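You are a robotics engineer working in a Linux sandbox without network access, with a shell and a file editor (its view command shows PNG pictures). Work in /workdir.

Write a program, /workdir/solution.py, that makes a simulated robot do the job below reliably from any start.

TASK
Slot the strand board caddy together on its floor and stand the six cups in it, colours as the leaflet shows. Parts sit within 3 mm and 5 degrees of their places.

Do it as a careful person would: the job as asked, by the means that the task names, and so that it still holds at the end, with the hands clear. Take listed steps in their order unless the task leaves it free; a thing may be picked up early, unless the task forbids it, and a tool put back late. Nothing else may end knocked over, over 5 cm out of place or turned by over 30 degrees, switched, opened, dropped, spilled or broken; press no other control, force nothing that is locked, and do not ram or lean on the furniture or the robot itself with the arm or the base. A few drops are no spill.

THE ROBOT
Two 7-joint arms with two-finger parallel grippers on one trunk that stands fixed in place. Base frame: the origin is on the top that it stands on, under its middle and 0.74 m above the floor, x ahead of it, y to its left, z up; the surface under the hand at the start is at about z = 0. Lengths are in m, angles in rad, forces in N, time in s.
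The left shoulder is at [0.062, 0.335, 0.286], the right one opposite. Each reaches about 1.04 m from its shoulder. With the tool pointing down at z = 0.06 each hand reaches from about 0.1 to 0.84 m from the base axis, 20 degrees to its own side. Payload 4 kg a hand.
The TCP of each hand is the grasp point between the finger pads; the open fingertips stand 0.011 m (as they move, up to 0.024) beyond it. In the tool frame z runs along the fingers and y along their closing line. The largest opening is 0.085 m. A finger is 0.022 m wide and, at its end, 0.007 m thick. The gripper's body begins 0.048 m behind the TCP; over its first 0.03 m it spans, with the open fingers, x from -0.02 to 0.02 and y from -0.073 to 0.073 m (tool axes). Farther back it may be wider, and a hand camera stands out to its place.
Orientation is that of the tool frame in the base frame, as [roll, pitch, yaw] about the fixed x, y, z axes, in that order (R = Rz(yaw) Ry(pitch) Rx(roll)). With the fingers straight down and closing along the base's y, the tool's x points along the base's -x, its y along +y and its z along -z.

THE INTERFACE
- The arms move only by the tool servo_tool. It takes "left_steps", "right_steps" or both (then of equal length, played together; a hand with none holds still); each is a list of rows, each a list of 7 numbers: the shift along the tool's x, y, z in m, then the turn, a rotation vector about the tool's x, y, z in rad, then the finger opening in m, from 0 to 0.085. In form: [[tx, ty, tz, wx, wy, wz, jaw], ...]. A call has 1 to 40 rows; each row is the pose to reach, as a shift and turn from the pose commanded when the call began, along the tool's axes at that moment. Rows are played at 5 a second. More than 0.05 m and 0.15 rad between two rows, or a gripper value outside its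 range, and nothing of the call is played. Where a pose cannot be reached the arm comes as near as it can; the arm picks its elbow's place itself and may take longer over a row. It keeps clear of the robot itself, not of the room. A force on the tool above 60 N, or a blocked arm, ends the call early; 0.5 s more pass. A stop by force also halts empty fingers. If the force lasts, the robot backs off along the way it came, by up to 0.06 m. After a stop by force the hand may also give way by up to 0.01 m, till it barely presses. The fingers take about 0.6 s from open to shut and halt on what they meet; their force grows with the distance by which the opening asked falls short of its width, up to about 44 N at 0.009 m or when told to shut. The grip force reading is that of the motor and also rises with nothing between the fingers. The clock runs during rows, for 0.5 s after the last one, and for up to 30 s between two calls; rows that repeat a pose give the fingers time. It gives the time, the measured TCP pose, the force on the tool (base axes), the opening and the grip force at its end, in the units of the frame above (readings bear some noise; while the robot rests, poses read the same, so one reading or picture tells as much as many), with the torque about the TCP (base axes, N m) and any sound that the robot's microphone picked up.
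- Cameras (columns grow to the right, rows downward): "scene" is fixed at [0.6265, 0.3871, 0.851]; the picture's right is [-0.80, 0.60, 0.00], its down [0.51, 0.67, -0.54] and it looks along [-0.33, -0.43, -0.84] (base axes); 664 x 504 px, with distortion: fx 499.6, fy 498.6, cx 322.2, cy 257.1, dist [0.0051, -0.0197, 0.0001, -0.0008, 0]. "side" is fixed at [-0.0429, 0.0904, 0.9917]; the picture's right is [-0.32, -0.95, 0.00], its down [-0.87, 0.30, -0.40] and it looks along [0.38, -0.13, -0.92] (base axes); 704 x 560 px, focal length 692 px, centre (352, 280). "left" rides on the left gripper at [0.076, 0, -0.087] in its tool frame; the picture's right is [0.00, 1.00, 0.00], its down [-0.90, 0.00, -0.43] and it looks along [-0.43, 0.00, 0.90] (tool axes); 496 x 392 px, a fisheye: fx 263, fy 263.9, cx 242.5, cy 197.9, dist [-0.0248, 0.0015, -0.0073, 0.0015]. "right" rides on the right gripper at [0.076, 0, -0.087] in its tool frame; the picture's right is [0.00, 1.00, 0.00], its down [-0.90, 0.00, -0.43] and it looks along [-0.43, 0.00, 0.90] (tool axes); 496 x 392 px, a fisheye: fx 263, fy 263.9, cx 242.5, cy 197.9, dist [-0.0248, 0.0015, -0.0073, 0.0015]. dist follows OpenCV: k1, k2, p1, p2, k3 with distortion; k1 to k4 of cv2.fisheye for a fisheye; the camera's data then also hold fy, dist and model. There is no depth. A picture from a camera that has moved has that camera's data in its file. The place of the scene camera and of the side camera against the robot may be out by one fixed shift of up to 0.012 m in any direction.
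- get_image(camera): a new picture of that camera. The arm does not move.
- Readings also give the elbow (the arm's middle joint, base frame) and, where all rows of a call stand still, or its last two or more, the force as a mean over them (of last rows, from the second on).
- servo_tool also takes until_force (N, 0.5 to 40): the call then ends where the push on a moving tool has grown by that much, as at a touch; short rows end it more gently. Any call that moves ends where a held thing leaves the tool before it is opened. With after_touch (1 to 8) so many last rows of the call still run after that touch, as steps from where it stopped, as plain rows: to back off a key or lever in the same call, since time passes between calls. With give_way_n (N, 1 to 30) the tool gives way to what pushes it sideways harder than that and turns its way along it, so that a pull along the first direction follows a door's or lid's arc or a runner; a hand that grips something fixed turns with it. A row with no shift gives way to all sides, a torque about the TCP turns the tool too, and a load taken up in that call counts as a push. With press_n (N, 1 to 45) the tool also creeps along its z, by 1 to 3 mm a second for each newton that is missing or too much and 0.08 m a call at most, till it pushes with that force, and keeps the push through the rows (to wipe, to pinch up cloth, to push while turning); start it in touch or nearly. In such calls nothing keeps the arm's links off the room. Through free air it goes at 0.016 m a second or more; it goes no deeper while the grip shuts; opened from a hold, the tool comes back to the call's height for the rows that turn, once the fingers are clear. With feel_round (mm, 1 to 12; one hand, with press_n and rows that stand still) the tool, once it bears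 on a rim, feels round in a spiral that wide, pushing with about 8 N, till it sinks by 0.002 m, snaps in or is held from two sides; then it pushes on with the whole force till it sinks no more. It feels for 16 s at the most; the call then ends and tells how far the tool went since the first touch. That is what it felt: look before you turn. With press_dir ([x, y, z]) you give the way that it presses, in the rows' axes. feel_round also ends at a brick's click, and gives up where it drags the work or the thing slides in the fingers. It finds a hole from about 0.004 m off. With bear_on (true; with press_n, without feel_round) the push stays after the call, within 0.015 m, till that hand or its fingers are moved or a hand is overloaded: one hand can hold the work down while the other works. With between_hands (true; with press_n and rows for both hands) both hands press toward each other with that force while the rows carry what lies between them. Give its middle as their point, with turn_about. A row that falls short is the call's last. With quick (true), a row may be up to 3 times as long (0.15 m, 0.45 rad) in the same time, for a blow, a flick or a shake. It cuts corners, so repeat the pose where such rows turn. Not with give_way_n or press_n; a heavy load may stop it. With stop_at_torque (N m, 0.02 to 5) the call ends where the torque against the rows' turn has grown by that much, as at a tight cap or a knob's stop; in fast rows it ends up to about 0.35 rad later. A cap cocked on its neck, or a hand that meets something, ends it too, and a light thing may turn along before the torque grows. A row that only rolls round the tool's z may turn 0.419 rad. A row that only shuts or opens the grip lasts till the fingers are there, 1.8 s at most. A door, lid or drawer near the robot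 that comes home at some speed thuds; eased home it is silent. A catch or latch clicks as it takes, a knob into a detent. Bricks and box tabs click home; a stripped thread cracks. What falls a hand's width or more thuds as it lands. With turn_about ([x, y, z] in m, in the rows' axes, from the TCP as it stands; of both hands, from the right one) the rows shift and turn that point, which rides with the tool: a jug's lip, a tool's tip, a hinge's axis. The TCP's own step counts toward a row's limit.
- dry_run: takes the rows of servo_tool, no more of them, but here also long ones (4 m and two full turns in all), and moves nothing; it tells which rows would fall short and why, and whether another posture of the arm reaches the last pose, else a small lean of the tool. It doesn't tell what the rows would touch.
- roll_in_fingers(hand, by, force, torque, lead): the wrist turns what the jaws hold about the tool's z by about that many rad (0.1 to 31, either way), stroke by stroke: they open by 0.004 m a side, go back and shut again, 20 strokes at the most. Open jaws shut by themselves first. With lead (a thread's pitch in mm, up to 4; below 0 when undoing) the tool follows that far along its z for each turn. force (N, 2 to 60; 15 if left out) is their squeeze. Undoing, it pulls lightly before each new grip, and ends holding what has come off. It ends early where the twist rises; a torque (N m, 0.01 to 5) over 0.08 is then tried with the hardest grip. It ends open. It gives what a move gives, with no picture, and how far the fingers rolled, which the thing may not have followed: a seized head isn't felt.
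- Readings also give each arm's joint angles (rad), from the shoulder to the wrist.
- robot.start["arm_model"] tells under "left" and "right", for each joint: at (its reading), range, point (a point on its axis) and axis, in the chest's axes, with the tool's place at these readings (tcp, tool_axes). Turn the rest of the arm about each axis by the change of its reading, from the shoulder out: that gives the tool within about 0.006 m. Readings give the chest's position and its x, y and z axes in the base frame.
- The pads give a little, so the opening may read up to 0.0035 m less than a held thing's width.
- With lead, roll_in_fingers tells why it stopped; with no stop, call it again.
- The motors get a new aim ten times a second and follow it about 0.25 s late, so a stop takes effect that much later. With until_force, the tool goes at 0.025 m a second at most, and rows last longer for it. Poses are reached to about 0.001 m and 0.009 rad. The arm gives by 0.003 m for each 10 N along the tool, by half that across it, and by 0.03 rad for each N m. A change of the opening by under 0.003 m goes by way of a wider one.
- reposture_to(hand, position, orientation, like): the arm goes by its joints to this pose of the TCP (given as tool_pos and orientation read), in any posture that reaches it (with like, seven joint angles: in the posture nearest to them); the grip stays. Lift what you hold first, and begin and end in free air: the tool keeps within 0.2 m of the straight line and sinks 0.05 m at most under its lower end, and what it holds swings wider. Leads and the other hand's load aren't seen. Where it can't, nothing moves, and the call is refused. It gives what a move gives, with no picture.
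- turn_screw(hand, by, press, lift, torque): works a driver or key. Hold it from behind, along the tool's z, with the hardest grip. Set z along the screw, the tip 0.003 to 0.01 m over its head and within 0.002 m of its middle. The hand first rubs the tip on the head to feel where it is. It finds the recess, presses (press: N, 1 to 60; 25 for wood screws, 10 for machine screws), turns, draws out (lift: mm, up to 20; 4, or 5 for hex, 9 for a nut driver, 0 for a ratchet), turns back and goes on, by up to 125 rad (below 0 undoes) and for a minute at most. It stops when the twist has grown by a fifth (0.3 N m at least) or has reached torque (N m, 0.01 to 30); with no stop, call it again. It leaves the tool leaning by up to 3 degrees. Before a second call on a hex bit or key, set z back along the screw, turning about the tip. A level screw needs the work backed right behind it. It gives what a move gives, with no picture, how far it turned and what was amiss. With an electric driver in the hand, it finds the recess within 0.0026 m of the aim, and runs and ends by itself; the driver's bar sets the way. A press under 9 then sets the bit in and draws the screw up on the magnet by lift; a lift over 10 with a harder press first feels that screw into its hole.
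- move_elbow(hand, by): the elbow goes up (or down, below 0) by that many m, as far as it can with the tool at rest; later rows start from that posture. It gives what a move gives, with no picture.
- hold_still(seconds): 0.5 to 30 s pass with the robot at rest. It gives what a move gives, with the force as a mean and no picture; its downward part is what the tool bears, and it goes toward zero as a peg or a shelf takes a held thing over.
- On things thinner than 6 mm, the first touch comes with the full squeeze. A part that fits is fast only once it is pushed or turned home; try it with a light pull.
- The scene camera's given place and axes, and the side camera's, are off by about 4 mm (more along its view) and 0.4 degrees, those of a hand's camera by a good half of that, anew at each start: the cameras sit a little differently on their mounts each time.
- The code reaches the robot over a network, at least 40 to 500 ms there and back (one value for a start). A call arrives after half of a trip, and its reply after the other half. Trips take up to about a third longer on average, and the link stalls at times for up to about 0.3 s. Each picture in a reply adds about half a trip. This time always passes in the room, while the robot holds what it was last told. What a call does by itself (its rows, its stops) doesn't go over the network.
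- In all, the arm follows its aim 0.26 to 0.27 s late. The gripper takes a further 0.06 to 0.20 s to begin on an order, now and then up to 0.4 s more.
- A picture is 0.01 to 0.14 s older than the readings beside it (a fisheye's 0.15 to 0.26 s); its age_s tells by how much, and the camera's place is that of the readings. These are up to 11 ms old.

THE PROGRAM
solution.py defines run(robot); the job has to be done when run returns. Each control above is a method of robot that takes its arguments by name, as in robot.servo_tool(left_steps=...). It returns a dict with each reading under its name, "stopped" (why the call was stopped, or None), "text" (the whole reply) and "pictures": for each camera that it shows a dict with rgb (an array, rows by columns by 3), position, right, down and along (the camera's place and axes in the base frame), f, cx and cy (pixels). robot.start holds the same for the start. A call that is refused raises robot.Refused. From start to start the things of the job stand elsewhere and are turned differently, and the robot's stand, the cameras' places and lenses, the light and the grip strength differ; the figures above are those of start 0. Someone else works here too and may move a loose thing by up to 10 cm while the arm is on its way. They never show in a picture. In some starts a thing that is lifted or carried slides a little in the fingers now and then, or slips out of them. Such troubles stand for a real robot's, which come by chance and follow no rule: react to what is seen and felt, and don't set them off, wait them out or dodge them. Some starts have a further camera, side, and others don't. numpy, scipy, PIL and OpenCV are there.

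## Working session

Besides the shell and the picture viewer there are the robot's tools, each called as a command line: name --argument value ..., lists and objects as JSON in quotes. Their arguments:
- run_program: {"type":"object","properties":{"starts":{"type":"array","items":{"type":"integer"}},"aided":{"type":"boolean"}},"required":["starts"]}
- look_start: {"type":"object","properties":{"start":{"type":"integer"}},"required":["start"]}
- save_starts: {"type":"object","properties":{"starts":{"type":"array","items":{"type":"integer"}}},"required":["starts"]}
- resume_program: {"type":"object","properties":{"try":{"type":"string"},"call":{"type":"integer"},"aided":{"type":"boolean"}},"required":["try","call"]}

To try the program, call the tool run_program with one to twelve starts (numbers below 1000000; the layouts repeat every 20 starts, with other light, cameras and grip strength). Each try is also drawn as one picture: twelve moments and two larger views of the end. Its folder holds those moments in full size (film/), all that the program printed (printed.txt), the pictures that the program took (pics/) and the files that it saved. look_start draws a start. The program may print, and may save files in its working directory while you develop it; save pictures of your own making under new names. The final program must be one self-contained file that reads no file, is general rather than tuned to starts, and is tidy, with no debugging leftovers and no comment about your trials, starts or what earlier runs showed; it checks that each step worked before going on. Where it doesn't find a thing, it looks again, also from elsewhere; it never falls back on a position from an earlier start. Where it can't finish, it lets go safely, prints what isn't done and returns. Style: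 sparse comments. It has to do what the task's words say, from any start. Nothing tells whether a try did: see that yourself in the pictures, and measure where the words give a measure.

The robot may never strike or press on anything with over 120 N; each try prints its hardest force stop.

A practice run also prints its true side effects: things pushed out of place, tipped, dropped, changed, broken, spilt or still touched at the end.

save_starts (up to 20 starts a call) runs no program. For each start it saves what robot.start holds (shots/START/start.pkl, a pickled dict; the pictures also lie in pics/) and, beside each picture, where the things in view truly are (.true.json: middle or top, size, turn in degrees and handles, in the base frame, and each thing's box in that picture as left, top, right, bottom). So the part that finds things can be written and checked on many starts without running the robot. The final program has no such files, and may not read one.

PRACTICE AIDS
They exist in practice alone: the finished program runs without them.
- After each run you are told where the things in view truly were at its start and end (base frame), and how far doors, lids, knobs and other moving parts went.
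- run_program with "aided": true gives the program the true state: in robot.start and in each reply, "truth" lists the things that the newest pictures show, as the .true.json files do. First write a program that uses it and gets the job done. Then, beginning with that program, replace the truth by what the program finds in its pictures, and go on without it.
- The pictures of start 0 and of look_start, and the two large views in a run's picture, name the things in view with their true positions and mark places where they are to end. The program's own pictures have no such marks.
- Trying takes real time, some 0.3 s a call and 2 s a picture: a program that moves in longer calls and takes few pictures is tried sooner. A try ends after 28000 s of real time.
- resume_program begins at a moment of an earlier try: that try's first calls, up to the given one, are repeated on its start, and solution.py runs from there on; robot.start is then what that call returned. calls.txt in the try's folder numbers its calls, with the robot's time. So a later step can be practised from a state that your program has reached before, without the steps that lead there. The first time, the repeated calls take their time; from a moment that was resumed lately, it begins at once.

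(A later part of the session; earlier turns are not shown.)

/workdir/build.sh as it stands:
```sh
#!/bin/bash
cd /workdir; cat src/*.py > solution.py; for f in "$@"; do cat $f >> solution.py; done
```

```bash
cd /workdir && cat src/d_motion.py src/e_driver.py
```

```text
# ---------------------------------------------------------------- arms

HAND_LENGTH = 0.3095
POLE = [((0, 0, 0.1), (-0.14, 0, 0.57), 0.022), ((-0.14, 0, 0.57), (-0.13, 0, 0.8), 0.03),
        ((-0.11, -0.03, 0.84), (-0.11, 0.03, 0.84), 0.07)]


class Arm:
    def __init__(self, name, start):
        model, chest = start['arm_model'][name], np.array(start['chest position'])
        self.name, self.sign = name, np.sign(-model['axis'][6][2] * model['tool_axes'][2][2])
        self.zero, self.limits = np.array(model['at']), np.array(model['range'])
        self.points, self.axes = np.array(model['point']) + chest, unit(np.array(model['axis']))
        self.home = frame(model['tcp'] + chest, Rotation.from_matrix(np.array(model['tool_axes']).T).as_rotvec())
        self.shoulder = np.r_[self.points[0, :2], self.points[1, 2]]
        self.mount, self.jaw, self.held, self.grain, self.width = Mount(), 0.085, None, None, 0.0
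        self.update(start)
        self.aim, self.camera = self.pose, inv(self.pose) @ camera_pose(start['pictures'][name])
        inward = -0.15 * np.sign(self.shoulder[1])
        self.ready, self.parked = self.from_polar(0.36, inward, 0.42, 0, 0, 0), self.from_polar(0.2, inward, 0.82, 0, 0, 1.25)
        self.ready_joints = self.elbow_up(self.reach(self.joints, self.sweep(self.joints, self.pose, self.ready)))
        self.park_joints = self.reach(self.ready_joints, self.sweep(self.ready_joints, self.ready, self.parked))

    def update(self, reply):
        def get(key):
            return np.array(reply[f'{self.name}_{key}'], float)
        self.pose = frame(get('tool_pos'), Rotation.from_euler('xyz', get('orientation')).as_rotvec())
        self.joints, self.force, self.moment = get('joint angles'), get('force'), get('moment')
        self.opening = float(get('opening'))

    def forward(self, q):
        turns = Rotation.from_rotvec(self.axes * (q - self.zero)[:, None]).as_matrix()
        T, points, axes = np.eye(4), np.zeros((7, 3)), np.zeros((7, 3))
        for i in range(7):
            points[i], axes[i] = T[:3, :3] @ self.points[i] + T[:3, 3], T[:3, :3] @ self.axes[i]
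            T[:3, :3] = T[:3, :3] @ turns[i]
            T[:3, 3] = points[i] - T[:3, :3] @ self.points[i]
        return T @ self.home, points, axes

    @staticmethod
    def jacobian(T, points, axes):
        return np.vstack([np.cross(axes, T[:3, 3] - points).T, axes.T])

    def in_range(self, q, spare=0.0):
        room = np.minimum(q - self.limits[:, 0], self.limits[:, 1] - q) - spare
        return np.all(room > (0.15, 0.1, 0.15, 0.02, 0.15, 0.05, 0.15)) and q[3] > 0.3 + 3 * spare

    def follow(self, q, goal):
        """The joints after a short move by least joint motion, as the arm makes it; None if out of range."""
        for _ in range(8):
            T, points, axes = self.forward(q)
            error = np.r_[goal[:3, 3] - T[:3, 3], Rotation.from_matrix(goal[:3, :3] @ T[:3, :3].T).as_rotvec()]
            if np.abs(error).max() < 5e-4:
                return q if self.in_range(q) else None
            J = self.jacobian(T, points, axes)
            q = q + J.T @ np.linalg.solve(J @ J.T + 1e-4 * np.eye(6), error)
        return None

    def elbow(self, q):
        return self.forward(q)[1][3]

    def elbow_up(self, q):
        """The posture for the same tool pose with the elbow at its highest."""
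        goal = self.forward(q)[0]
        for _ in range(40):
            way = 0.12 * np.linalg.svd(self.jacobian(*self.forward(q)))[2][-1]
            near = [p for p in (self.follow(q + way, goal), self.follow(q - way, goal)) if p is not None]
            best = max([q] + near, key=lambda p: self.elbow(p)[2])
            if best is q:
                break
            q = best
        return q

    def capsules(self, q):
        """Column, upper arm, forearm, wrist and hand."""
        T, p, _ = self.forward(q)
        return [(self.shoulder * (1, 1, 0), self.shoulder, 0.048), (p[1], p[3], 0.055), (p[3], p[5], 0.05),
                (p[5], apply(T, (0, 0, -0.15)), 0.048), (apply(T, (0.015, 0, -0.15)), apply(T, (0.015, 0, -0.05)), 0.085)]

    def polar(self, T):
        """Wrist radius and bearing from the shoulder, tool height, tool yaw against the bearing, and tool lean."""
        wrist = apply(T, (0, 0, -HAND_LENGTH)) - self.shoulder
        bearing = np.arctan2(wrist[1], wrist[0])
        axis = np.cross((0, 0, -1), T[:3, 2])
        lean = unit(axis) * np.arctan2(np.linalg.norm(axis), -T[2, 2])
        upright = frame(turn=-lean) @ T
        return np.r_[np.hypot(*wrist[:2]), bearing, T[2, 3], wrap(heading(upright) - bearing), (lean @ upright[:3, :3])[:2]]

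    def from_polar(self, radius, bearing, z, yaw, *lean):
        T = flat(0, 0, bearing + yaw) @ DOWN @ frame(turn=(*lean, 0))
        T[:3, 3] = self.shoulder + radius * np.array([np.cos(bearing), np.sin(bearing), 0]) + HAND_LENGTH * T[:3, 2]
        T[2, 3] = z
        return T

    def sweep(self, q, start, goal, bulge=0.0, step=0.04, turn=0.13):
        """Poses round the shoulder, with the tool turning the way that the wrist allows."""
        a, b = self.polar(start), self.polar(goal)
        a[3] = self.sign * q[6] + wrap(a[3] - self.sign * q[6])
        out = np.array([4 * bulge, 0, 0, 0, 0, 0])
        return paced(lambda f: self.from_polar(*(a + f * (b - a) + f * (1 - f) * out)), step, turn)

    def reach(self, q, poses):
        for T in poses:
            q = None if q is None else self.follow(q, T)
        return q

    def strain(self, T):
        """A rough cost of a tool pose; infinite where it is out of reach."""
        radius, bearing, _, yaw, *lean = self.polar(T)
        span = np.linalg.norm(apply(T, (0, 0, -HAND_LENGTH)) - self.shoulder)
        if not 0.256 < span < 0.715 or radius < 0.12 or abs(yaw) > 2.85 or abs(bearing) > 2.2:
            return np.inf
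        return (max(0, 0.31 - span) / 0.05) ** 2 + (max(0, span - 0.64) / 0.07) ** 2 + (max(0, abs(yaw) - 2.0) / 0.7) ** 2


def raised(T, dz):
    return shift(z=dz) @ T


def blend(A, B):
    turn = twist(inv(A) @ B)
    return lambda f: A @ frame(f * turn[:3], f * turn[3:])


def paced(way, step, turn):
    """Poses along way(0..1), at most step and turn apart, eased in and out."""
    marks = np.linspace(0, 1, 13)
    poses = [way(f) for f in marks]
    gaps = np.array([apart(a, b) for a, b in zip(poses, poses[1:])])
    effort = np.r_[0, np.cumsum(np.maximum(gaps[:, 0] / step, gaps[:, 1] / turn))]
    if effort[-1] < 1e-3:
        return []
    for n in itertools.count(1):
        pace = np.minimum(1, np.minimum(np.arange(1, n + 1), np.arange(n, 0, -1)) / 2.5)
        if pace.sum() >= effort[-1]:
            return [way(f) for f in np.interp(np.cumsum(pace) / pace.sum(), effort / effort[-1], marks)]


def straight(A, B, step=0.03, turn=0.1):
    return paced(blend(A, B), step, turn)


def segment_gap(points, a, b):
    a, along = np.asarray(a, float), np.subtract(b, a)
    t = np.clip((points - a) @ along / (along @ along), 0, 1)
    return np.linalg.norm(points - a - t[:, None] * along, axis=1)


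class Room:
    """What one arm must keep clear of. Plans are made with room to spare."""

    def __init__(self, bodies, capsules, walls, spare=False):
        self.spare = spare
        self.bodies = [(placed_planes(b.shape.planes, b.pose), apply(b.pose, b.shape.corners)) for b in bodies]
        self.bodies = [(planes, c.min(axis=0), c.max(axis=0)) for planes, c in self.bodies]
        self.capsules, self.walls = POLE + capsules, walls

    def gap(self, points, within):
        best = min(points[:, 2].min() + 0.002, (self.walls - points[:, :2]).min())
        for planes, low, high in self.bodies:
            near = points[np.all((points > low - within) & (points < high + within), axis=1)]
            if len(near):
                best = min(best, (np.einsum('skc,nc->nsk', planes[..., :3], near) + planes[..., 3]).max(axis=2).min())
        return best

    def robot_gap(self, points, own):
        return min(segment_gap(points, a, b).min() - r for a, b, r in self.capsules + own)

    def hand_gap(self, arm, T, jaw, own=()):
        points = apply(T, gripper(jaw)[1])
        column = (arm.shoulder * (1, 1, 0), arm.shoulder, 0.052)
        return min(self.gap(points, 0.02), self.robot_gap(points[::3], [column, *own]) - 0.006)

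    def clear(self, arm, q, T, jaw, margin, load=None, sag=0.0):
        if not arm.in_range(q, 0.06 * self.spare):
            return False
        links, extra = arm.capsules(q), 0.006 * self.spare
        for i, (a, b, radius) in enumerate(links[1:4]):
            points = np.linspace(a, b, 12)
            if min(self.gap(points, 0.08), self.robot_gap(points, links[:1] if i == 2 else []) - 0.01) < radius + 0.008 + extra:
                return False
        if self.hand_gap(arm, T, jaw, links[1:2]) < margin:
            return False
        if load is not None:
            points = apply(T, load)
            points = np.vstack([points, points - (0, 0, sag)]) if sag else points
            return self.gap(points, 0.02) > margin and self.robot_gap(points, links[:2]) > 0.015
        return True

    def trace(self, arm, q, poses, jaw, margin, load=None, sag=0.0):
        """The joints at the end of these poses, or None if one is out of reach or not clear."""
        for T in poses:
            q = arm.follow(q, T)
            if q is None or not self.clear(arm, q, T, jaw, margin, load, sag):
                return None
        return q

    def route(self, arm, q, start, goal, jaw, load=None):
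        """The lowest clear way up, across and down: its poses and the joints at its end, or None."""
        step, turn = (0.04, 0.13) if load is None else (0.03, 0.11)
        lowest = max(start[2, 3], goal[2, 3]) if max(start[2, 3], goal[2, 3]) < 0.25 else min(start[2, 3], goal[2, 3])
        for bulge, rise in itertools.product((0, 0.1, -0.1), (0, 0.03, 0.06, 0.1, 0.15, 0.22)):
            over = [raised(T, max(0, lowest + rise - T[2, 3])) for T in (start, goal)]
            legs = [(straight(start, over[0], step), -0.002, 0),
                    (arm.sweep(q, *over, bulge, step, turn), 0.013 + 0.002 * self.spare, 0.012),
                    (straight(over[1], goal, step), 0.001 + 0.002 * self.spare, 0)]
            end = q
            for poses, margin, sag in legs:
                end = None if end is None else self.trace(arm, end, poses, jaw, margin, load, sag)
            if end is not None:
                return [T for leg in legs for T in leg[0]], end
        return None


class Driver:
    """Moves the arms and takes pictures."""

    def __init__(self, robot):
        self.robot = robot
        self.arms = [Arm(name, robot.start) for name in ('left', 'right')]
        self.fixed = {name: Mount() for name in robot.start['pictures'] if name not in ('left', 'right')}
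        self.things = [Body('foot', np.eye(4), colour='robot')]
        self.walls = np.array([0.68, max(0.435, self.arms[0].pose[1, 3] + 0.3)])
        self.reply, self.active = robot.start, None

    def other(self, arm):
        return self.arms[1 - self.arms.index(arm)]

    def note(self, reply):
        self.reply = reply
        for arm in self.arms:
            arm.update(reply)
        return reply['stopped']

    def room(self, arm, without=(), planning=False):
        other = self.other(arm)
        bodies = [b for b in self.things if b not in without and b is not arm.held]
        return Room(bodies, other.capsules(other.park_joints if planning else other.joints), self.walls, planning)

    def play(self, arm, poses, rest=0, **options):
        """Follow the poses; gives the reason if the arm was stopped."""
        poses, stopped = list(poses) or [arm.aim], None
        poses += poses[-1:] * rest
        while poses and not stopped:
            n = next((i for i, T in enumerate(poses[:40]) if apart(arm.aim, T)[1] > 2.9), 40)
            part, poses = poses[:n], poses[n:]
            rows = [[*map(float, twist(inv(arm.aim) @ T)), float(arm.jaw)] for T in part]
            stopped = self.note(self.robot.servo_tool(**{arm.name + '_steps': rows}, **options))
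            if stopped and 'lies on the row' in stopped:
                way = [arm.aim] + part
                marks = [blend(a, b)(f) for a, b in zip(way, way[1:]) for f in np.linspace(0, 1, 11)]
                arm.aim = min(marks, key=lambda T: np.dot(apart(T, arm.pose), (1, 0.02)))
            else:
                arm.aim = arm.pose if stopped else part[-1]
            LOG('stopped', arm, stopped, options)
            if arm.held and arm.opening < 0.5 * arm.width:
                raise Lost(f'the {arm.held} slipped out of the {arm.name} hand')
        return stopped

    @staticmethod
    def trim(arm, share=1.0):
        """In free air, take up what the commanded pose has drifted from the measured one."""
        arm.aim = blend(arm.aim, arm.pose)(share)

    def settle(self, arm, goal, slack=0.004):
        for _ in range(4):
            if np.all(np.less(apart(arm.pose, goal), (slack, 6 * slack))):
                self.trim(arm, 0.7)
                return True
            before = arm.pose
            if self.play(arm, [arm.aim], rest=3):
                return False
            if np.all(np.less(apart(arm.pose, before), (0.0004, 0.002))):
                if apart(arm.pose, goal)[0] > 0.03:
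                    break
                self.trim(arm)
                if self.play(arm, straight(arm.aim, goal), rest=2):
                    return False
        self.trim(arm)
        return np.all(np.less(apart(arm.pose, goal), (2 * slack, 12 * slack)))

    def glide(self, arm, poses):
        stopped = self.play(arm, poses, rest=3)
        if stopped:
            raise Trouble(f'the {arm.name} arm was stopped on its way: {stopped}')

    def rise(self, arm, height):
        """Straight up, slowly at first."""
        start = arm.aim
        clear = raised(start, min(height, 0.03))
        self.play(arm, straight(start, clear, 0.008) + straight(clear, raised(start, height)), rest=2)

    def lift_elbow(self, arm, slack):
        way = arm.elbow(arm.elbow_up(arm.joints)) - arm.elbow(arm.joints)
        if np.linalg.norm(way) > slack:
            self.note(self.robot.move_elbow(hand=arm.name, by=float(way[2] + 0.02)))
            self.trim(arm)

    def travel(self, arm, goal, jaw=None):
        """Go to a pose through free air; False if there is no clear way."""
        width = arm.opening if arm.held else jaw or arm.jaw
        load = None if arm.held is None else apply(arm.held.local, arm.held.shape.skin)
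        for slack in (0.08, 0.015, 0.015):
            self.lift_elbow(arm, slack)
            found = self.room(arm).route(arm, arm.joints, arm.aim, goal, width, load)
            if found is not None:
                arm.jaw = jaw or arm.jaw
                self.glide(arm, found[0])
                LOG('joints', arm, found[1])
                return self.settle(arm, goal)
        return False

    def set_jaw(self, arm, jaw):
        arm.jaw = jaw
        self.play(arm, [arm.aim], rest=3)

    def as_view(self, name, picture):
        links = POLE + [link for arm in self.arms for link in arm.capsules(arm.joints)[:3 if arm.name == name else 5]]
        if name in self.fixed:
            return View(picture, self.fixed[name], links=links)
        arm = next(arm for arm in self.arms if arm.name == name)
        arm.pose = camera_pose(picture) @ inv(arm.camera)
        return View(picture, arm.mount, arm.pose, arm.opening, links)

    def view(self, name):
        return self.as_view(name, self.robot.get_image(camera=name)['pictures'][name])

    def unpark(self, arm):
        if apart(arm.aim, arm.parked)[0] < 0.03:
            self.glide(arm, arm.sweep(arm.joints, arm.aim, arm.ready))

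    def park(self, arm):
        if apart(arm.aim, arm.parked)[0] > 0.03:
            if not self.travel(arm, arm.ready):
                raise Trouble(f'the {arm.name} arm cannot get out of the way')
            self.lift_elbow(arm, 0.015)
            self.glide(arm, arm.sweep(arm.joints, arm.aim, arm.parked))
```

```bash
cd /workdir && cat src/f_watch.py src/g_plan.py
```

```text
# ---------------------------------------------------------------- keeping track

IN_FINGERS = np.array([0.003, 0.0005, 0.006, 0.005, 0.06, 0.005])
ROUGH = (0.012, 0.006, 0.003, 0.0012, 0.0008)
FINE = (0.004, 0.002, 0.0012, 0.0008)


class Watcher(Driver):
    """Finds the things and follows where they go."""

    def family(self, root):
        return [b for b in self.things if root in lineage(b)]

    def roots(self):
        return [b for b in self.things if b.parent is None and b.kind not in ('foot', 'leaflet')]

    def over(self, arm, point, z, yaw):
        way = point[:2] - arm.shoulder[:2]
        return arm.from_polar(np.clip(np.linalg.norm(way), 0.24, 0.64), np.arctan2(way[1], way[0]), z, yaw, 0, 0)

    def survey(self):
        views = [self.as_view(name, picture) for name, picture in self.robot.start['pictures'].items()]
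        for arm in self.arms:
            self.glide(arm, straight(arm.aim, raised(arm.aim, max(0.0, 0.38 - arm.aim[2, 3]))))
        for radius, bearing, yaw in ((0.27, -0.35, 1.9), (0.3, -0.6, -1.0), (0.4, 0.0, -1.9)):
            for arm in sorted(self.arms, key=lambda a: -abs(a.pose[1, 3])):
                side = np.sign(arm.shoulder[1])
                for goal in (arm.from_polar(radius, bearing * side, 0.42, yaw * side, 0, 0), arm.ready):
                    if self.travel(arm, goal):
                        views.append(self.view(arm.name))
            views += [self.view(name) for name in self.fixed]
            found = Findings(views)
            LOG('survey', views, found)
            if not found.missing:
                break
        else:
            raise Trouble('not found: ' + ', '.join(found.missing))
        self.found, self.floor, self.rack, self.walls = found, found.floor, found.rack, found.table
        self.things += [found.floor, found.rack] + found.boards + found.cups + found.leaflets

    def calibrate(self, arm):
        """See the floor from four sides to learn how the hand's camera sits."""
        for _ in range(3):
            views = []
            for yaw, z, back in ((1.9, 0.13, 0.0), (0.6, 0.2, 0.09), (-0.6, 0.13, 0.0), (-1.9, 0.2, 0.09)):
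                goal = self.over(arm, self.floor.pose[:3, 3], z, yaw)
                if any(self.travel(arm, goal @ shift(x), 0.085) for x in (back, 0)):
                    views.append(self.view(arm.name))
            fit = Fit(views, [self.floor], self.things, {self.floor: PLANAR, arm.mount: MOUNT_PLAY}, ROUGH)
            LOG('calibrate', arm, views, fit)
            if len(views) > 1 and min(fit.agreement(view=view)[0] for view in views) > 0.7:
                arm.mount.fitted = True
                return
            fit.undo()
            self.search(arm, self.floor)
        raise Trouble(f'the {arm.name} camera does not agree with itself on the floor')

    def take_arm(self, arm):
        self.park(self.other(arm))
        self.unpark(arm)
        self.active = arm
        if not arm.mount.fitted:
            self.calibrate(arm)

    def refind(self, views, root):
        """Look for a thing round where it was."""
        was, family = root.local, self.family(root)
        chart = Chart(views, was[:2, 3] - 0.32, was[:2, 3] + 0.32)
        twins = [b for b in self.things if b is not root and (b.kind, b.colour) == (root.kind, root.colour)]
        best, best_score = None, 0
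        for _, T in standing_guesses(chart, root, 3):
            for turn in {'cup': (0, 0.5, -0.5), 'floor': (0,), 'rack': np.arange(4) * np.pi / 2}[root.kind]:
                root.local = T @ flat(0, 0, turn)
                agreement, count = Fit(views, family, self.things, {root: PLANAR}, ROUGH).agreement()
                share, sight = likeness(views, family, self.things)
                free = all(apart(root.pose, b.pose)[0] > 0.04 for b in twins) and apart(root.pose, was)[0] < 0.2
                if free and share > 0.7 and sight > 0.3 and agreement > 0.5 and share + agreement > best_score:
                    best, best_score = root.local, share + agreement
        root.local = was if best is None else best
        LOG('say', 'refind', str(root), mm(inv(was) @ root.local), best_score)
        return best is not None

    def search(self, arm, root):
        """Look for a thing from higher up and from other sides."""
        for z, yaw in ((0.3, 0.0), (0.34, 1.7), (0.34, -1.7)):
            if self.travel(arm, self.over(arm, root.pose[:3, 3], z, yaw)):
                view = self.view(arm.name)
                LOG('keep', view, 'search')
                if self.refind([view], root):
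                    return
        raise Trouble(f'the {root} is not to be seen')

    def watch(self, view):
        """Follow things that are no longer where they stood; gives those that cannot be found in this view."""
        gone = []
        for root in self.roots():
            share, sight = likeness([view], self.family(root), self.things)
            if sight > 0.5 and share < 0.5 + 0.1 * (root.kind != 'cup'):
                LOG('say', 'amiss', str(root), share, sight)
                if not self.refind([view], root):
                    gone.append(root)
        return gone

    def follow_held(self, arm, view):
        body = arm.held
        was = body.local
        if body.kind == 'cup':
            pads = Body('cup', np.eye(4), arm)
            body.parent = pads
            fit = Fit([view], [body], self.things, {pads: IN_FINGERS}, ROUGH[1:])
            match = fit.agreement()[0]
            body.parent, body.local = arm, pads.local @ was if match > 0.6 else was
        else:
            pose, match = arm.grain.slid(view, was)
            body.local = pose if match > 0.25 else was
        LOG('held', body, was, match)

    def look(self, arm, root, reaches=FINE, touching=False):
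        """Measure a thing, and what the hand holds, anew; False if the thing is far from where it was."""
        view, was = self.view(arm.name), root.pose
        if arm.held:
            self.follow_held(arm, view)
        family = self.family(root)
        fit = Fit([view], family, self.things, {root: PLANAR}, reaches)
        LOG('look', arm, view, fit)
        agreement, count = fit.agreement()
        if touching:
            if agreement < 0.7:
                fit.undo()
            return True
        if agreement < 0.6 or count < 15 or likeness([view], family, self.things)[0] < 0.65:
            fit.undo()
            if not self.refind([view], root):
                self.rise(arm, 0.05)
                self.search(arm, root)
                return False
        gone = self.watch(view)
        if gone:
            self.rise(arm, 0.05)
            for thing in gone:
                self.search(arm, thing)
        return not gone and apart(was, root.pose)[0] < 0.012


# ---------------------------------------------------------------- grips and places

LIFT = 0.075


class Grip:
    """A tool pose in a thing's frame, with the opening to come with and the width between the pads."""

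    def __init__(self, pad, inset, jaw, width, cost, drop=0.0):
        self.pose = pad @ shift(z=inset - tip_reach(width))
        self.jaw, self.width, self.cost, self.drop = jaw, width, cost, drop


def board_grips(kind):
    top, depths = {'side': (WALL, (0.035, 0.028)), 'cross': (WALL, (0.024,)), 'handle': (0.12, (0.036, 0.024))}[kind]
    for depth, flip, lean in itertools.product(depths, (0, np.pi), (0, 0.17, -0.17, 0.35, -0.35, 0.52, -0.52)):
        height = top - depth + 0.012 * np.cos(lean) + 0.011 * abs(np.sin(lean))
        yield Grip(pointing_down((0, 0, height), flip, lean), 0.012, 0.022, THICK, 6 * lean ** 2 + 60 * (depths[0] - depth))


def cup_grips():
    slope = CUP_HALF * (1 - CUP_TAPER) / CUP_TOP
    for drop, quarter, lean in itertools.product((0.007, 0), range(4), (0, 0.2, -0.2, 0.45, -0.45, 0.7, -0.7)):
        turn, cost = flat(0, 0, quarter * np.pi / 2), 10 * lean ** 2 + (drop == 0)
        height = CUP_TOP - 0.0142 - drop + 0.007 * np.cos(lean) + 0.011 * abs(np.sin(lean))
        yield Grip(turn @ pointing_down((0, 0, height), 0, lean), 0.007, 0.066, 2 * CUP_HALF, cost, drop)
        wall = turn @ frame((0, CUP_HALF - 0.001 - slope * drop, height), (-slope, 0, 0))
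        for flip in (0, np.pi):
            yield Grip(wall @ pointing_down((0, 0, 0), flip, lean), 0.007, 0.014, 0.0028, 0.7 + cost, drop)


def grips_for(kind):
    """Those grips in which the hand's body and camera keep off the thing."""
    def gap(grip):
        planes = placed_planes(gripper(grip.width)[0][:5], grip.pose)
        return (np.einsum('skc,nc->nsk', planes[..., :3], SHAPES[kind].skin) + planes[..., 3]).max(axis=2).min()
    return [grip for grip in (cup_grips() if kind == 'cup' else board_grips(kind)) if gap(grip) > 0.012]


GRIPS = {kind: grips_for(kind) for kind in ('side', 'cross', 'handle', 'cup')}


class Place:
    """Where a thing is to go, in its parent's frame. At entry above that it may first touch; at rim it must fit."""

    def __init__(self, parent, local, entry=0.0, rim=None, aside=0.0):
        self.parent, self.local, self.entry, self.aside = parent, local, entry, aside
        self.rim = entry if rim is None else rim

    def pose(self, turn):
        return (np.eye(4) if self.parent is None else self.parent.pose) @ self.local @ flat(0, 0, turn)

    def hover(self, turn):
        return self.pose(0) @ shift(0, self.aside, self.entry + 0.03) @ flat(0, 0, turn)


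class Move:
    def __init__(self, arm, body, grip, place, turn):
        self.arm, self.body, self.grip, self.place, self.turn = arm, body, grip, place, turn
        self.drop = grip.drop if place.entry else 0.0

    def poses(self):
        """Above the thing, on it, above its place and in its place."""
        grip = self.grip.pose
        pick, put = self.body.pose @ grip, self.place.pose(self.turn) @ grip
        return raised(pick, LIFT), pick, self.place.hover(self.turn) @ grip, raised(put, self.drop)


class Planner(Watcher):
    """Chooses arm, grip and way."""

    def lift_off(self, move, room, pick):
        """The way up with the thing in hand; a loose one may be drawn away from what overhangs it."""
        load = apply(move.body.pose, move.body.shape.skin[::2]) + (0, 0, 0.01)
        slants = [(0, 0)] + [(0.012, 0), (-0.012, 0), (0, 0.012), (0, -0.012)] * (move.body.parent is None)

        def gap(slant):
            return min(0.005, *(room.gap(load + (*slant, z), 0.01) for z in (0.003, 0.03, 0.06)))
        bend = shift(*max(slants, key=gap), 0.015) @ pick
        clear = raised(bend, 0.015)
        return straight(pick, bend, 0.006) + straight(bend, clear, 0.01) + straight(clear, raised(bend, LIFT - 0.015))

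    def feasible(self, move, rooms):
        arm, jaw = move.arm, move.grip.jaw
        room, free = rooms
        above, pick, hover, put = move.poses()
        if min(free.hand_gap(arm, T, jaw) for T in (pick, put)) < 0.003:
            return False
        start = (arm.elbow_up(arm.joints), arm.aim) if arm is self.active else (arm.ready_joints, arm.ready)
        way = room.route(arm, *start, above, jaw)
        if way is None or free.trace(arm, way[1], straight(above, pick), jaw, 0.002) is None:
            return False
        lifted = self.lift_off(move, free, pick)[-1]
        q = free.trace(arm, way[1], [lifted], jaw, 0.002)
        load = apply(inv(move.grip.pose), move.body.shape.skin)
        way = None if q is None else free.route(arm, arm.elbow_up(q), lifted, hover, jaw, load)
        return way is not None and free.trace(arm, way[1], straight(hover, put), jaw, 0.002) is not None

    def plan(self, bodies, places, arms):
        """The easiest move of one of these things to one of these places, or None."""
        options, rooms = [], {}
        for arm, body in itertools.product(arms, bodies):
            rooms[arm, body] = self.room(arm, [], True), self.room(arm, [body], True)
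            turns = np.arange(0, 6, np.pi / 2 if body.kind == 'cup' else np.pi)
            for grip, place, turn in itertools.product(GRIPS[body.kind], places, turns):
                move = Move(arm, body, grip, place, turn)
                poses = move.poses()
                cost = grip.cost + 0.5 * (arm is not self.active)
                for T in poses:
                    cost += arm.strain(T) / 2 if np.isfinite(cost) else 0
                if np.isfinite(cost):
                    options.append((cost + 0.05 * abs(arm.polar(poses[1])[3] - arm.polar(poses[3])[3]), move))
        options.sort(key=lambda option: option[0])
        return next((m for _, m in options if self.feasible(m, rooms[m.arm, m.body])), None)

    def free_spots(self, size):
        """Bare places on the table, those first that both arms reach best."""
        room = Room(self.things, [], self.walls)
        ring = [(r * np.cos(a), r * np.sin(a), 0.012) for r in (0.02, size / 2, size) for a in np.arange(0, 6.2, 0.3)]
        spots = []
        for x, y in itertools.product(np.arange(0.09, 0.66, 0.03), np.arange(-0.51, 0.6, 0.03)):
            points = apply(shift(x, y), ring)
            if self.found.bare_round(x, y) > size and room.gap(points, 0.02) > 0.008 and room.robot_gap(points, []) > 0.03:
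                spots.append((max(abs(np.hypot(*(arm.shoulder[:2] - (x, y))) - 0.42) for arm in self.arms), x, y))
        return [spot[1:] for spot in sorted(spots)]
```

```bash
cd /workdir && cat src/h_job.py dev_tail.py x3.py dv.py
```

```text
# ---------------------------------------------------------------- the job

class Joint:
    """Where a board's joints may really be (x, y, yaw) against where they seem to be."""

    def __init__(self):
        self.chance = np.random.default_rng(1)
        self.spots = self.chance.standard_t(3, (2000, 3)) * (0.0005, 0.0004, 0.003)
        self.weights = np.ones(len(self.spots))

    def enters(self, offset, blur):
        x, y, yaw = np.abs(self.spots - offset).T
        return np.prod(0.5 + 0.5 * np.tanh(np.array([0.0007 - x, 0.0006 - y - PITCH * yaw]) / blur), axis=0)

    def likeliest(self):
        trials = np.vstack([np.zeros(3), self.spots[self.chance.choice(len(self.spots), 200, p=self.weights / self.weights.sum())]])
        return max(trials, key=lambda offset: self.weights @ self.enters(offset, 0.0006))

    def blocked(self, offset):
        self.weights *= 1 - 0.85 * self.enters(offset, 0.0003)


def steps(start, goal, step):
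    n = int(np.ceil(apart(start, goal)[0] / step))
    return [blend(start, goal)(f) for f in np.linspace(0, 1, n + 1)[1:]]


class Job(Planner):
    def pick(self, move):
        """Take the thing; False if it is not as the plan expects."""
        arm, body, grip = move.arm, move.body, move.grip
        root = body.parent or body
        if not self.travel(arm, move.poses()[0], grip.jaw) or not self.look(arm, root, ROUGH):
            return False
        near = raised(move.poses()[1], 0.04)
        if self.play(arm, straight(arm.aim, near, 0.015), rest=3) or not self.look(arm, root):
            self.rise(arm, 0.04)
            return False
        self.trim(arm, 0.7)
        pick = move.poses()[1]
        bend = raised(pick, 0.036)
        self.play(arm, steps(arm.aim, bend, 0.004) + steps(bend, pick, 0.004), rest=1, until_force=7)
        LOG('down', arm, pick, None)
        if arm.pose[2, 3] < pick[2, 3] + 0.004:
            self.set_jaw(arm, 0.0)
        LOG('shut', arm, pick, None)
        if not max(grip.width - 0.004, 0.6 * grip.width) < arm.opening < grip.width + 0.003:
            self.set_jaw(arm, grip.jaw)
            self.rise(arm, LIFT)
            return False
        way = self.lift_off(move, self.room(arm, [body]), arm.aim)
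        self.hold(arm, body, grip)
        self.play(arm, way, rest=2)
        LOG('lifted', arm, raised(pick, LIFT), None)
        return True

    def hold(self, arm, body, grip):
        view = None if body.kind == 'cup' else self.view(arm.name)
        off = twist(inv(arm.pose) @ body.pose @ grip.pose) * (1, 0, 1, 0, 1, 0)
        body.parent, body.local = arm, frame(off[:3], off[3:]) @ inv(grip.pose)
        arm.held, arm.width = body, grip.width
        if view:
            fit = Fit([view], [body], self.things, {body: (0.001, 0.0004, 0, 0, 0, 0.003)}, FINE)
            LOG('look', arm, view, fit)
            if fit.agreement()[0] < 0.7:
                fit.undo()
            arm.grain = Grain(view, body)

    def height(self, move):
        return move.body.pose[2, 3] - move.place.pose(0)[2, 3]

    def goal(self, move, height, offset=(0, 0, 0)):
        return move.place.pose(move.turn) @ flat(*offset, height) @ inv(move.body.local)

    def enter(self, move):
        """Dab at the joints, never hard enough to turn the board in the fingers, till they take it."""
        arm, body, place = move.arm, move.body, move.place
        joint, height = Joint(), place.entry + 0.004
        for attempt in range(1, 31):
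            offset, held = joint.likeliest(), body.local
            self.play(arm, steps(arm.aim, self.goal(move, height, offset), 0.004), rest=2, until_force=7)
            self.trim(arm, 0.5)
            start = self.goal(move, self.height(move), offset)
            stopped = self.play(arm, [start] + steps(start, self.goal(move, place.rim - 0.005, offset), 0.0012), rest=1, until_force=3.5)
            touch, tool = twist(inv(place.pose(move.turn)) @ body.pose)[[0, 1, 5]], arm.pose
            LOG('say', '   peck', np.round(offset * 1000, 1), 'at', np.round(touch * 1000, 1), 'h %.1f' % (1000 * self.height(move)), bool(stopped), np.round(arm.force, 1))
            if self.height(move) > place.rim - 0.003:
                self.play(arm, steps(arm.aim, raised(arm.aim, 0.003), 0.003), rest=2)
            self.look(arm, place.parent, touching=True)
            height = self.height(move) - (arm.pose[2, 3] - tool[2, 3])
            if height < place.rim - 0.003 and apart(held, body.local)[1] < 0.025:
                return True
            joint.blocked(touch)
            height = max(height, place.rim) + 0.003
            if attempt % 5 == 0:
                self.play(arm, steps(arm.aim, raised(arm.aim, place.entry + 0.006 - self.height(move)), 0.004), rest=2)
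                height = place.entry + 0.004
                if not self.look(arm, place.parent):
                    break
        return False

    def push_home(self, move):
        arm = move.arm
        for force in (6, 10, 14):
            self.play(arm, steps(arm.aim, raised(arm.aim, -self.height(move) - 0.004), 0.002), rest=1, until_force=force)
            LOG('say', '   home h %.1f' % (1000 * self.height(move)), np.round(arm.force, 1), np.round(arm.moment, 2))
            if self.height(move) > 0.002:
                self.look(arm, move.place.parent, touching=True)
            if self.height(move) <= 0.002:
                return True
            self.trim(arm)
            self.play(arm, [arm.aim @ frame((x, y, -0.001)) for x, y in ((0.001, 0), (0, 0.001), (-0.001, 0), (0, -0.001), (0, 0))], rest=1)
        return False

    def lower_cup(self, move):
        arm, place = move.arm, move.place
        for x, y in ((0, 0), (0, 0), (0.003, 0), (-0.003, 0), (0, 0.003), (0, -0.003)):
            top = self.goal(move, place.entry + 0.004, (x, y, 0))
            bottom = self.goal(move, -0.003, (x, y, 0))
            bottom[2, 3] = max(bottom[2, 3], move.poses()[3][2, 3] - 0.002)
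            self.play(arm, steps(arm.aim, top, 0.004) + steps(top, bottom, 0.003), rest=1, until_force=5)
            LOG('say', '   cup h %.1f' % (1000 * self.height(move)), np.round(arm.force, 1))
            if self.height(move) < 0.022:
                return True
            self.play(arm, steps(arm.aim, raised(arm.aim, 0.015), 0.005), rest=2)
            self.look(arm, place.parent, touching=True)
        return False

    def let_go(self, move):
        arm, body, place = move.arm, move.body, move.place
        body.parent, body.local, arm.held = place.parent, place.local @ flat(0, 0, move.turn), None
        self.set_jaw(arm, move.grip.jaw)
        self.rise(arm, 0.06)

    def put(self, move):
        arm, body, place = move.arm, move.body, move.place
        for _ in range(3):
            if not self.travel(arm, place.hover(move.turn) @ inv(body.local)):
                raise Trouble(f'there is no way to the place of the {body}')
            if place.parent is None or self.look(arm, place.parent, ROUGH):
                break
        if not (self.lower_cup(move) if body.kind == 'cup' else self.enter(move) and self.push_home(move)):
            raise Trouble(f'the {body} does not go in')
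        self.let_go(move)
        self.look(arm, place.parent or body)

    def transfer(self, bodies, places):
        """Bring one of the things to one of the places; gives the move, or None if none is possible."""
        for _ in range(6):
            move = self.plan(bodies, places, self.arms)
            if move is not None and (move.arm is not self.active or not move.arm.mount.fitted):
                self.take_arm(move.arm)
                move = self.plan(bodies, places, [move.arm])
                if move is None:
                    continue
            if move is None:
                return None
            LOG('say', '==', move.arm.name, str(move.body), mm(move.grip.pose), 'to', mm(move.place.local)[:2], round(move.turn, 1))
            if self.pick(move):
                self.put(move)
                return move
        raise Trouble(f'the {bodies[0]} cannot be grasped')

    def fill(self, kind, places, colour='wood'):
        places = list(places)
        while places:
            bodies = [b for b in self.things if (b.kind, b.colour) == (kind, colour) and b.parent is not self.floor]
            move = self.transfer(bodies, places)
            if move is not None:
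                places.remove(move.place)
            elif not (self.relay(bodies, places) if kind == 'cup' else kind == 'cross' and self.shift_handle()):
                raise Trouble(f'no arm can bring the {bodies[0]} to its place')

    def shift_handle(self):
        """The tall handle board keeps the hand off its neighbours in the rack."""
        handle = self.found.boards[-1]
        slots = [Place(self.rack, rack_slot(i, 'handle'), RACK_TOP - RACK_FOOT) for i in (0, 3)]
        return handle.local[1, 3] > 0.1 and any(self.transfer([handle], [slot]) for slot in slots)

    def relay(self, cups, places):
        """Stand a cup where it can be taken on from."""
        for (x, y), cup in itertools.product(self.free_spots(0.065)[:18:3], cups):
            was, cup.local = cup.local, flat(x, y, heading(self.floor.pose))
            spot, onward = Place(None, cup.local), self.plan([cup], places, self.arms)
            cup.local = was
            if onward and self.transfer([cup], [spot]):
                return True
        return False

    def assemble(self):
        floor = self.floor
        self.fill('side', [Place(floor, shift(0, y, 0), TAB) for y in (-PITCH, PITCH)])
        self.fill('cross', [Place(floor, flat(x * PITCH, 0, np.pi / 2), WALL, WALL / 2) for x in (-1.5, -0.5, 0.5, 1.5)])
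        self.fill('handle', [Place(floor, np.eye(4), WALL, WALL / 2)])
        for column, row in itertools.product((1, 0, 2), (0, 1)):
            side = 1 - 2 * row
            place = Place(floor, shift((column - 1) * PITCH, side * PITCH / 2, 0), WALL, aside=side * 0.008)
            self.fill('cup', [place], self.found.pattern[3 * row + column])


# ---- dev only
import pickle as _pk, time as _time
np.set_printoptions(suppress=True, linewidth=200)
def mm(T): t=twist(T); return np.round(np.r_[t[:3]*1000,t[3:]*1000],1)
_n=[0]
def dump(name,obj): _pk.dump(obj,open(name+'.pkl','wb'))
def pack(v): return dict(pic=v.data,hand=v.hand,jaw=v.jaw,mount=v.mount.local,tint=v.mount.tint,links=v.links)
def _draw(view,fit,scale=2):
    im=cv2.resize(view.rgb,None,fx=scale,fy=scale,interpolation=cv2.INTER_CUBIC).clip(0,255).astype(np.uint8)
    for v,b,e in (fit.found if fit else []):
        if v is not view: continue
        p,r=fit.residual(v,b,e)
        for q,rr,w in zip(v.lens(p),r,e[3]): cv2.circle(im,tuple(np.int32(((q+0.5)*scale-0.5)*16).tolist()),14,(0,255,0) if abs(rr)<1 and w>0.15 else (255,0,255),-1,cv2.LINE_AA,4)
    return im[...,::-1]
JOB=[None]
def _state():
    j=JOB[0]
    return [(b.kind,b.colour,b.pose) for b in j.things]
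def LOG(what,*a):
    j=JOB[0]; t=j.reply['t']
    if what in('look','calibrate'):
        arm,views,fit=a; views=views if isinstance(views,list) else [views]
        for v in views:
            _n[0]+=1
            cv2.imwrite('fit%03d.jpg'%_n[0],_draw(v,fit),[1,88])
            d=pack(v); d['things']=_state(); dump('view%03d'%_n[0],d)
        print('%.0f %s#%d'%(t,what,_n[0]),end='')
        for th in fit.free:
            print('',str(th) if isinstance(th,Body) else 'mount',mm(inv(fit.origin[th])@th.local),'sd',np.round(fit.spread[th]*1000,2),'ag %.2f %d'%fit.agreement(th if isinstance(th,Body) else None))
    elif what=='say': print('%.0f'%t,*a)
    else:
        arm,goal,stopped=a
        R=arm.pose[:3,:3]
        print('%.0f %s'%(t,what),'err',mm(inv(goal)@arm.pose),'aim',mm(inv(goal)@arm.aim)[:3],'F',np.round(R.T@arm.force,1),'M',np.round(R.T@arm.moment,2),'op %.1f'%(arm.opening*1000),(stopped or '')[:60])
def from_truth(job,number):
    import json,glob
    seen={}
    for f in glob.glob('/workdir/shots/%d/pics/*.true.json'%(number%20)):
        for t in json.load(open(f))['things']: seen[(t['name'],tuple(t['centre']))]=t
    T=list(seen.values())
    def P(t,z=0): return flat(*t['centre'][:2],np.radians(t['yaw']),z)
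    job.floor=Body('floor',P([t for t in T if t['name']=='caddy floor'][0],FLOOR_TOP))
    h=[t for t in T if t['name']=='handle board'][0]
    job.rack=Body('rack',P(h)@shift(0,-3*RACK_PITCH,0),colour='rack')
    job.boards=[Body(k,rack_slot(i,k),job.rack) for i,k in enumerate(RACK_ORDER)]
    job.cups=[Body('cup',P(t),colour=t['name'].split()[0]) for t in T if t['name'].endswith('parts cup')]
    job.things+=[job.floor,job.rack]+job.boards+job.cups
    for t in T:
        if t['name']=='caddy leaflet': job.things.append(Body('leaflet',P(t)@shift(0,-0.0965,0),colour='paper'))
def which_start(robot):
    import json,glob
    for s in range(20):
        d=_pk.load(open('/workdir/shots/%d/start.pkl'%s,'rb'))
        if np.abs(np.array(d['left_tool_pos'])-robot.start['left_tool_pos']).max()<0.002: return s
def checkpoint(name):
    j=JOB[0]; r=j.robot; j.robot=None; rp=j.reply; j.reply={'t':rp['t']}
    _pk.dump(_freeze(j),open('/workdir/ck/%s.pkl'%name,'wb')); j.robot=r; j.reply=rp
    print('CHECKPOINT',name,'t',rp['t'])
class _Pick(_pk.Pickler):
    def persistent_id(self,o):
        if isinstance(o,Shape): return ('shape',[k for k,v in SHAPES.items() if v is o][0])
        if isinstance(o,type) and o.__name__ in globals() and globals()[o.__name__] is o and o.__module__==Body.__module__: return ('class',o.__name__)
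class _Unpick(_pk.Unpickler):
    def persistent_load(self,p): return SHAPES[p[1]] if p[0]=='shape' else globals()[p[1]]
def _freeze(j):
    import io; f=io.BytesIO(); _Pick(f).dump(j); return f.getvalue()
def restore(name,robot):
    import io; j=_Unpick(io.BytesIO(_pk.load(open('/workdir/ck/%s.pkl'%name,'rb')))).load(); j.robot=robot; JOB[0]=j
    if robot is not None and 'left_tool_pos' in robot.start: j.note(robot.start)
    return j
_LOG0=LOG
def _LOG1(what,*a):
    if what=='keep':
        v,label=a; _n[0]+=1
        d=pack(v); d['things']=_state(); d['label']=label; dump('view%03d'%_n[0],d); cv2.imwrite('fit%03d.jpg'%_n[0],_draw(v,None),[1,88])
        print('   keep#%d'%_n[0],label)
    elif what=='joints':
        arm,q=a
        if np.abs(q-arm.joints).max()>0.15: print('   joints differ',np.round(arm.joints,2),'expected',np.round(q,2))
    elif what=='survey':
        views,f=a; dump('survey',[pack(v) for v in views]); print('survey',len(views),f.missing,f.pattern,f.table.round(2),len(f.leaflets))
    elif what=='stopped':
        arm,s,o=a
        if s and not ('until_force' in o and 'changed' in s): print('%.0f STOP'%JOB[0].reply['t'],s[:260],'op %.1f'%(arm.opening*1000),mm(arm.pose)[:3])
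    elif what=='held':
        b,was,m=a; d=mm(b.local@inv(was))[[0,2,4]]
        if np.abs(d*[1,1,0.1]).max()>0.8 or m<0.4: print('   SLID',d,'match %.2f'%m)
    else: _LOG0(what,*a)
def LOG(what,*a):
    import contextlib
    with open('log.txt','a') as f, contextlib.redirect_stdout(f): _LOG1(what,*a)
def revive(robot,path,number):
    """Job from a saved view of an earlier try (for resume_program)."""
    import types
    st=_pk.load(open('/workdir/shots/%d/start.pkl'%number,'rb')); d=_pk.load(open(path,'rb'))
    j=Job(types.SimpleNamespace(start=st)); j.robot=robot; JOB[0]=j; j.note(robot.start)
    for a in j.arms: a.aim=a.pose; a.mount.local=d['mount']; a.mount.fitted=True
    j.things=[Body(k,T,colour=c) for k,c,T in d['things']]
    j.floor,j.rack=j.things[1:3]; j.boards=j.things[3:10]
    for b in j.boards:
        near=np.linalg.norm(b.pose[:2,3]-j.floor.pose[:2,3])<0.11
        b.put(b.pose,j.floor if near else j.rack)
    return j

def run(robot):
    import traceback
    job=Job(robot); JOB[0]=job
    try:
        job.survey(); job.assemble(); print('DONE')
    except Trouble as e:
        print('TROUBLE',e); LOG('say','TROUBLE',e,job.reply['stopped'])
        checkpoint('t%s'%which_start(robot))
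        for n in list(job.fixed)+[a.name for a in job.arms if a is job.active]: LOG('keep',job.view(n),'end')
        if isinstance(e,Lost):
            arm=job.active; arm.held=None; job.set_jaw(arm,0.085); job.rise(arm,0.12)
            LOG('keep',job.view(arm.name),'lost')
            for z,yaw in ((0.3,1.7),(0.3,0),(0.3,-1.7)):
                if job.travel(arm,job.over(arm,arm.pose[:3,3],z,yaw)): LOG('keep',job.view(arm.name),'lost')
    except Exception:
        print(traceback.format_exc()[-900:])
# dev helpers: load the sources and draw fits
import glob, pickle, json, time, sys
exec(''.join(open(f).read() for f in sorted(glob.glob('/workdir/src/*.py'))))
np.set_printoptions(suppress=True, linewidth=200)
def save(p,im): cv2.imwrite(p,np.ascontiguousarray(np.clip(im,0,255).astype(np.uint8)[...,::-1]))
def old_view(path,hand,mount):
    r,l=pickle.load(open(path,'rb')); T=frame(l[hand+'_tool_pos'],Rotation.from_euler('xyz',l[hand+'_orientation']).as_rotvec())
    return View(r['pictures'][hand],mount,T,l[hand+'_opening']),l
def draw(view,fit=None,scale=2,bodies=(),crop=None):
    im=cv2.resize(view.rgb,None,fx=scale,fy=scale,interpolation=cv2.INTER_CUBIC).clip(0,255).astype(np.uint8)
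    def dot(p,c): cv2.circle(im,tuple(np.int32(((p+0.5)*scale-0.5)*16).tolist()),16,c,-1,cv2.LINE_AA,4)
    for v,b,e in (fit.found if fit else []):
        if v is not view: continue
        p,r=fit.residual(v,b,e)
        for q,rr,w in zip(v.lens(p),r,e[3]): dot(q,(0,255,0) if abs(rr)<1 and w>0.15 else (255,0,255))
    for b in bodies:
        for q in view.project(apply(b.pose,b.shape.samples[:,0])): dot(np.clip(q,-50,2000),(255,0,0))
    return im if crop is None else im[int(crop[1]*scale):int(crop[3]*scale),int(crop[0]*scale):int(crop[2]*scale)]
def sheet(p,ims,cols=2):
    h=max(i.shape[0] for i in ims); w=max(i.shape[1] for i in ims)
    ims=[np.pad(i,((0,h-i.shape[0]),(0,w-i.shape[1]),(0,0))) for i in ims]
    while len(ims)%cols: ims.append(np.zeros_like(ims[0]))
    save(p,np.vstack([np.hstack(ims[i:i+cols]) for i in range(0,len(ims),cols)]))
def mm(T): t=twist(T); return np.round(np.r_[t[:3]*1000,t[3:]*1000],1)
def loadview(p):
    d=pickle.load(open(p,'rb')); m=Mount(); m.local=d['mount']; m.tint=d.get('tint'); v=View(d['pic'],m,d['hand'],d['jaw'],d.get('links',())); v.things=d.get('things'); return v
def rv(run,i): return loadview(glob.glob('/workdir/runs/%s*/view%03d.pkl'%(run,i))[0])
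exec(open('/workdir/dev_tail.py').read().split('def from_truth')[1].split('def which_start')[0].join(['def from_truth','']))
def truth(n):
    class J: things=[]
    j=J(); j.things=[]; from_truth(j,n); return j
def start_views(n):
    st=pickle.load(open('/workdir/shots/%d/start.pkl'%n,'rb')); arms=[Arm(k,st) for k in('left','right')]
    vs=[View(st['pictures'][a.name],a.mount,a.pose) for a in arms]+[View(st['pictures'][k],Mount()) for k in st['pictures'] if k not in('left','right')]
    return st,arms,vs
def all_views(run,n):
    st,arms,vs=start_views(n)
    links=[c for a in arms for c in a.capsules(a.joints)]+POLE
    for v in vs: v.links=links
    if run:
        for d in pickle.load(open('/workdir/runs/%s/survey.pkl'%run,'rb'))[2:]:
            a=[a for a in arms if a.name==d['name']][0]; vs.append(View(d['pic'],a.mount,d['hand'],d['jaw'],[a.capsules(a.joints)[0] for a in arms]+POLE))
    return vs
PAL=np.array([(0,0,0),(0,150,0),(0,190,220),(190,130,60),(255,255,255),(255,0,0),(255,255,0),(0,0,255),(110,110,110)],np.uint8)
```

```bash
cd /workdir && ./build.sh dev_tail.py x3.py && cp -r src bak/src_011 && python -c "import solution"
```

```text
(no output)
```

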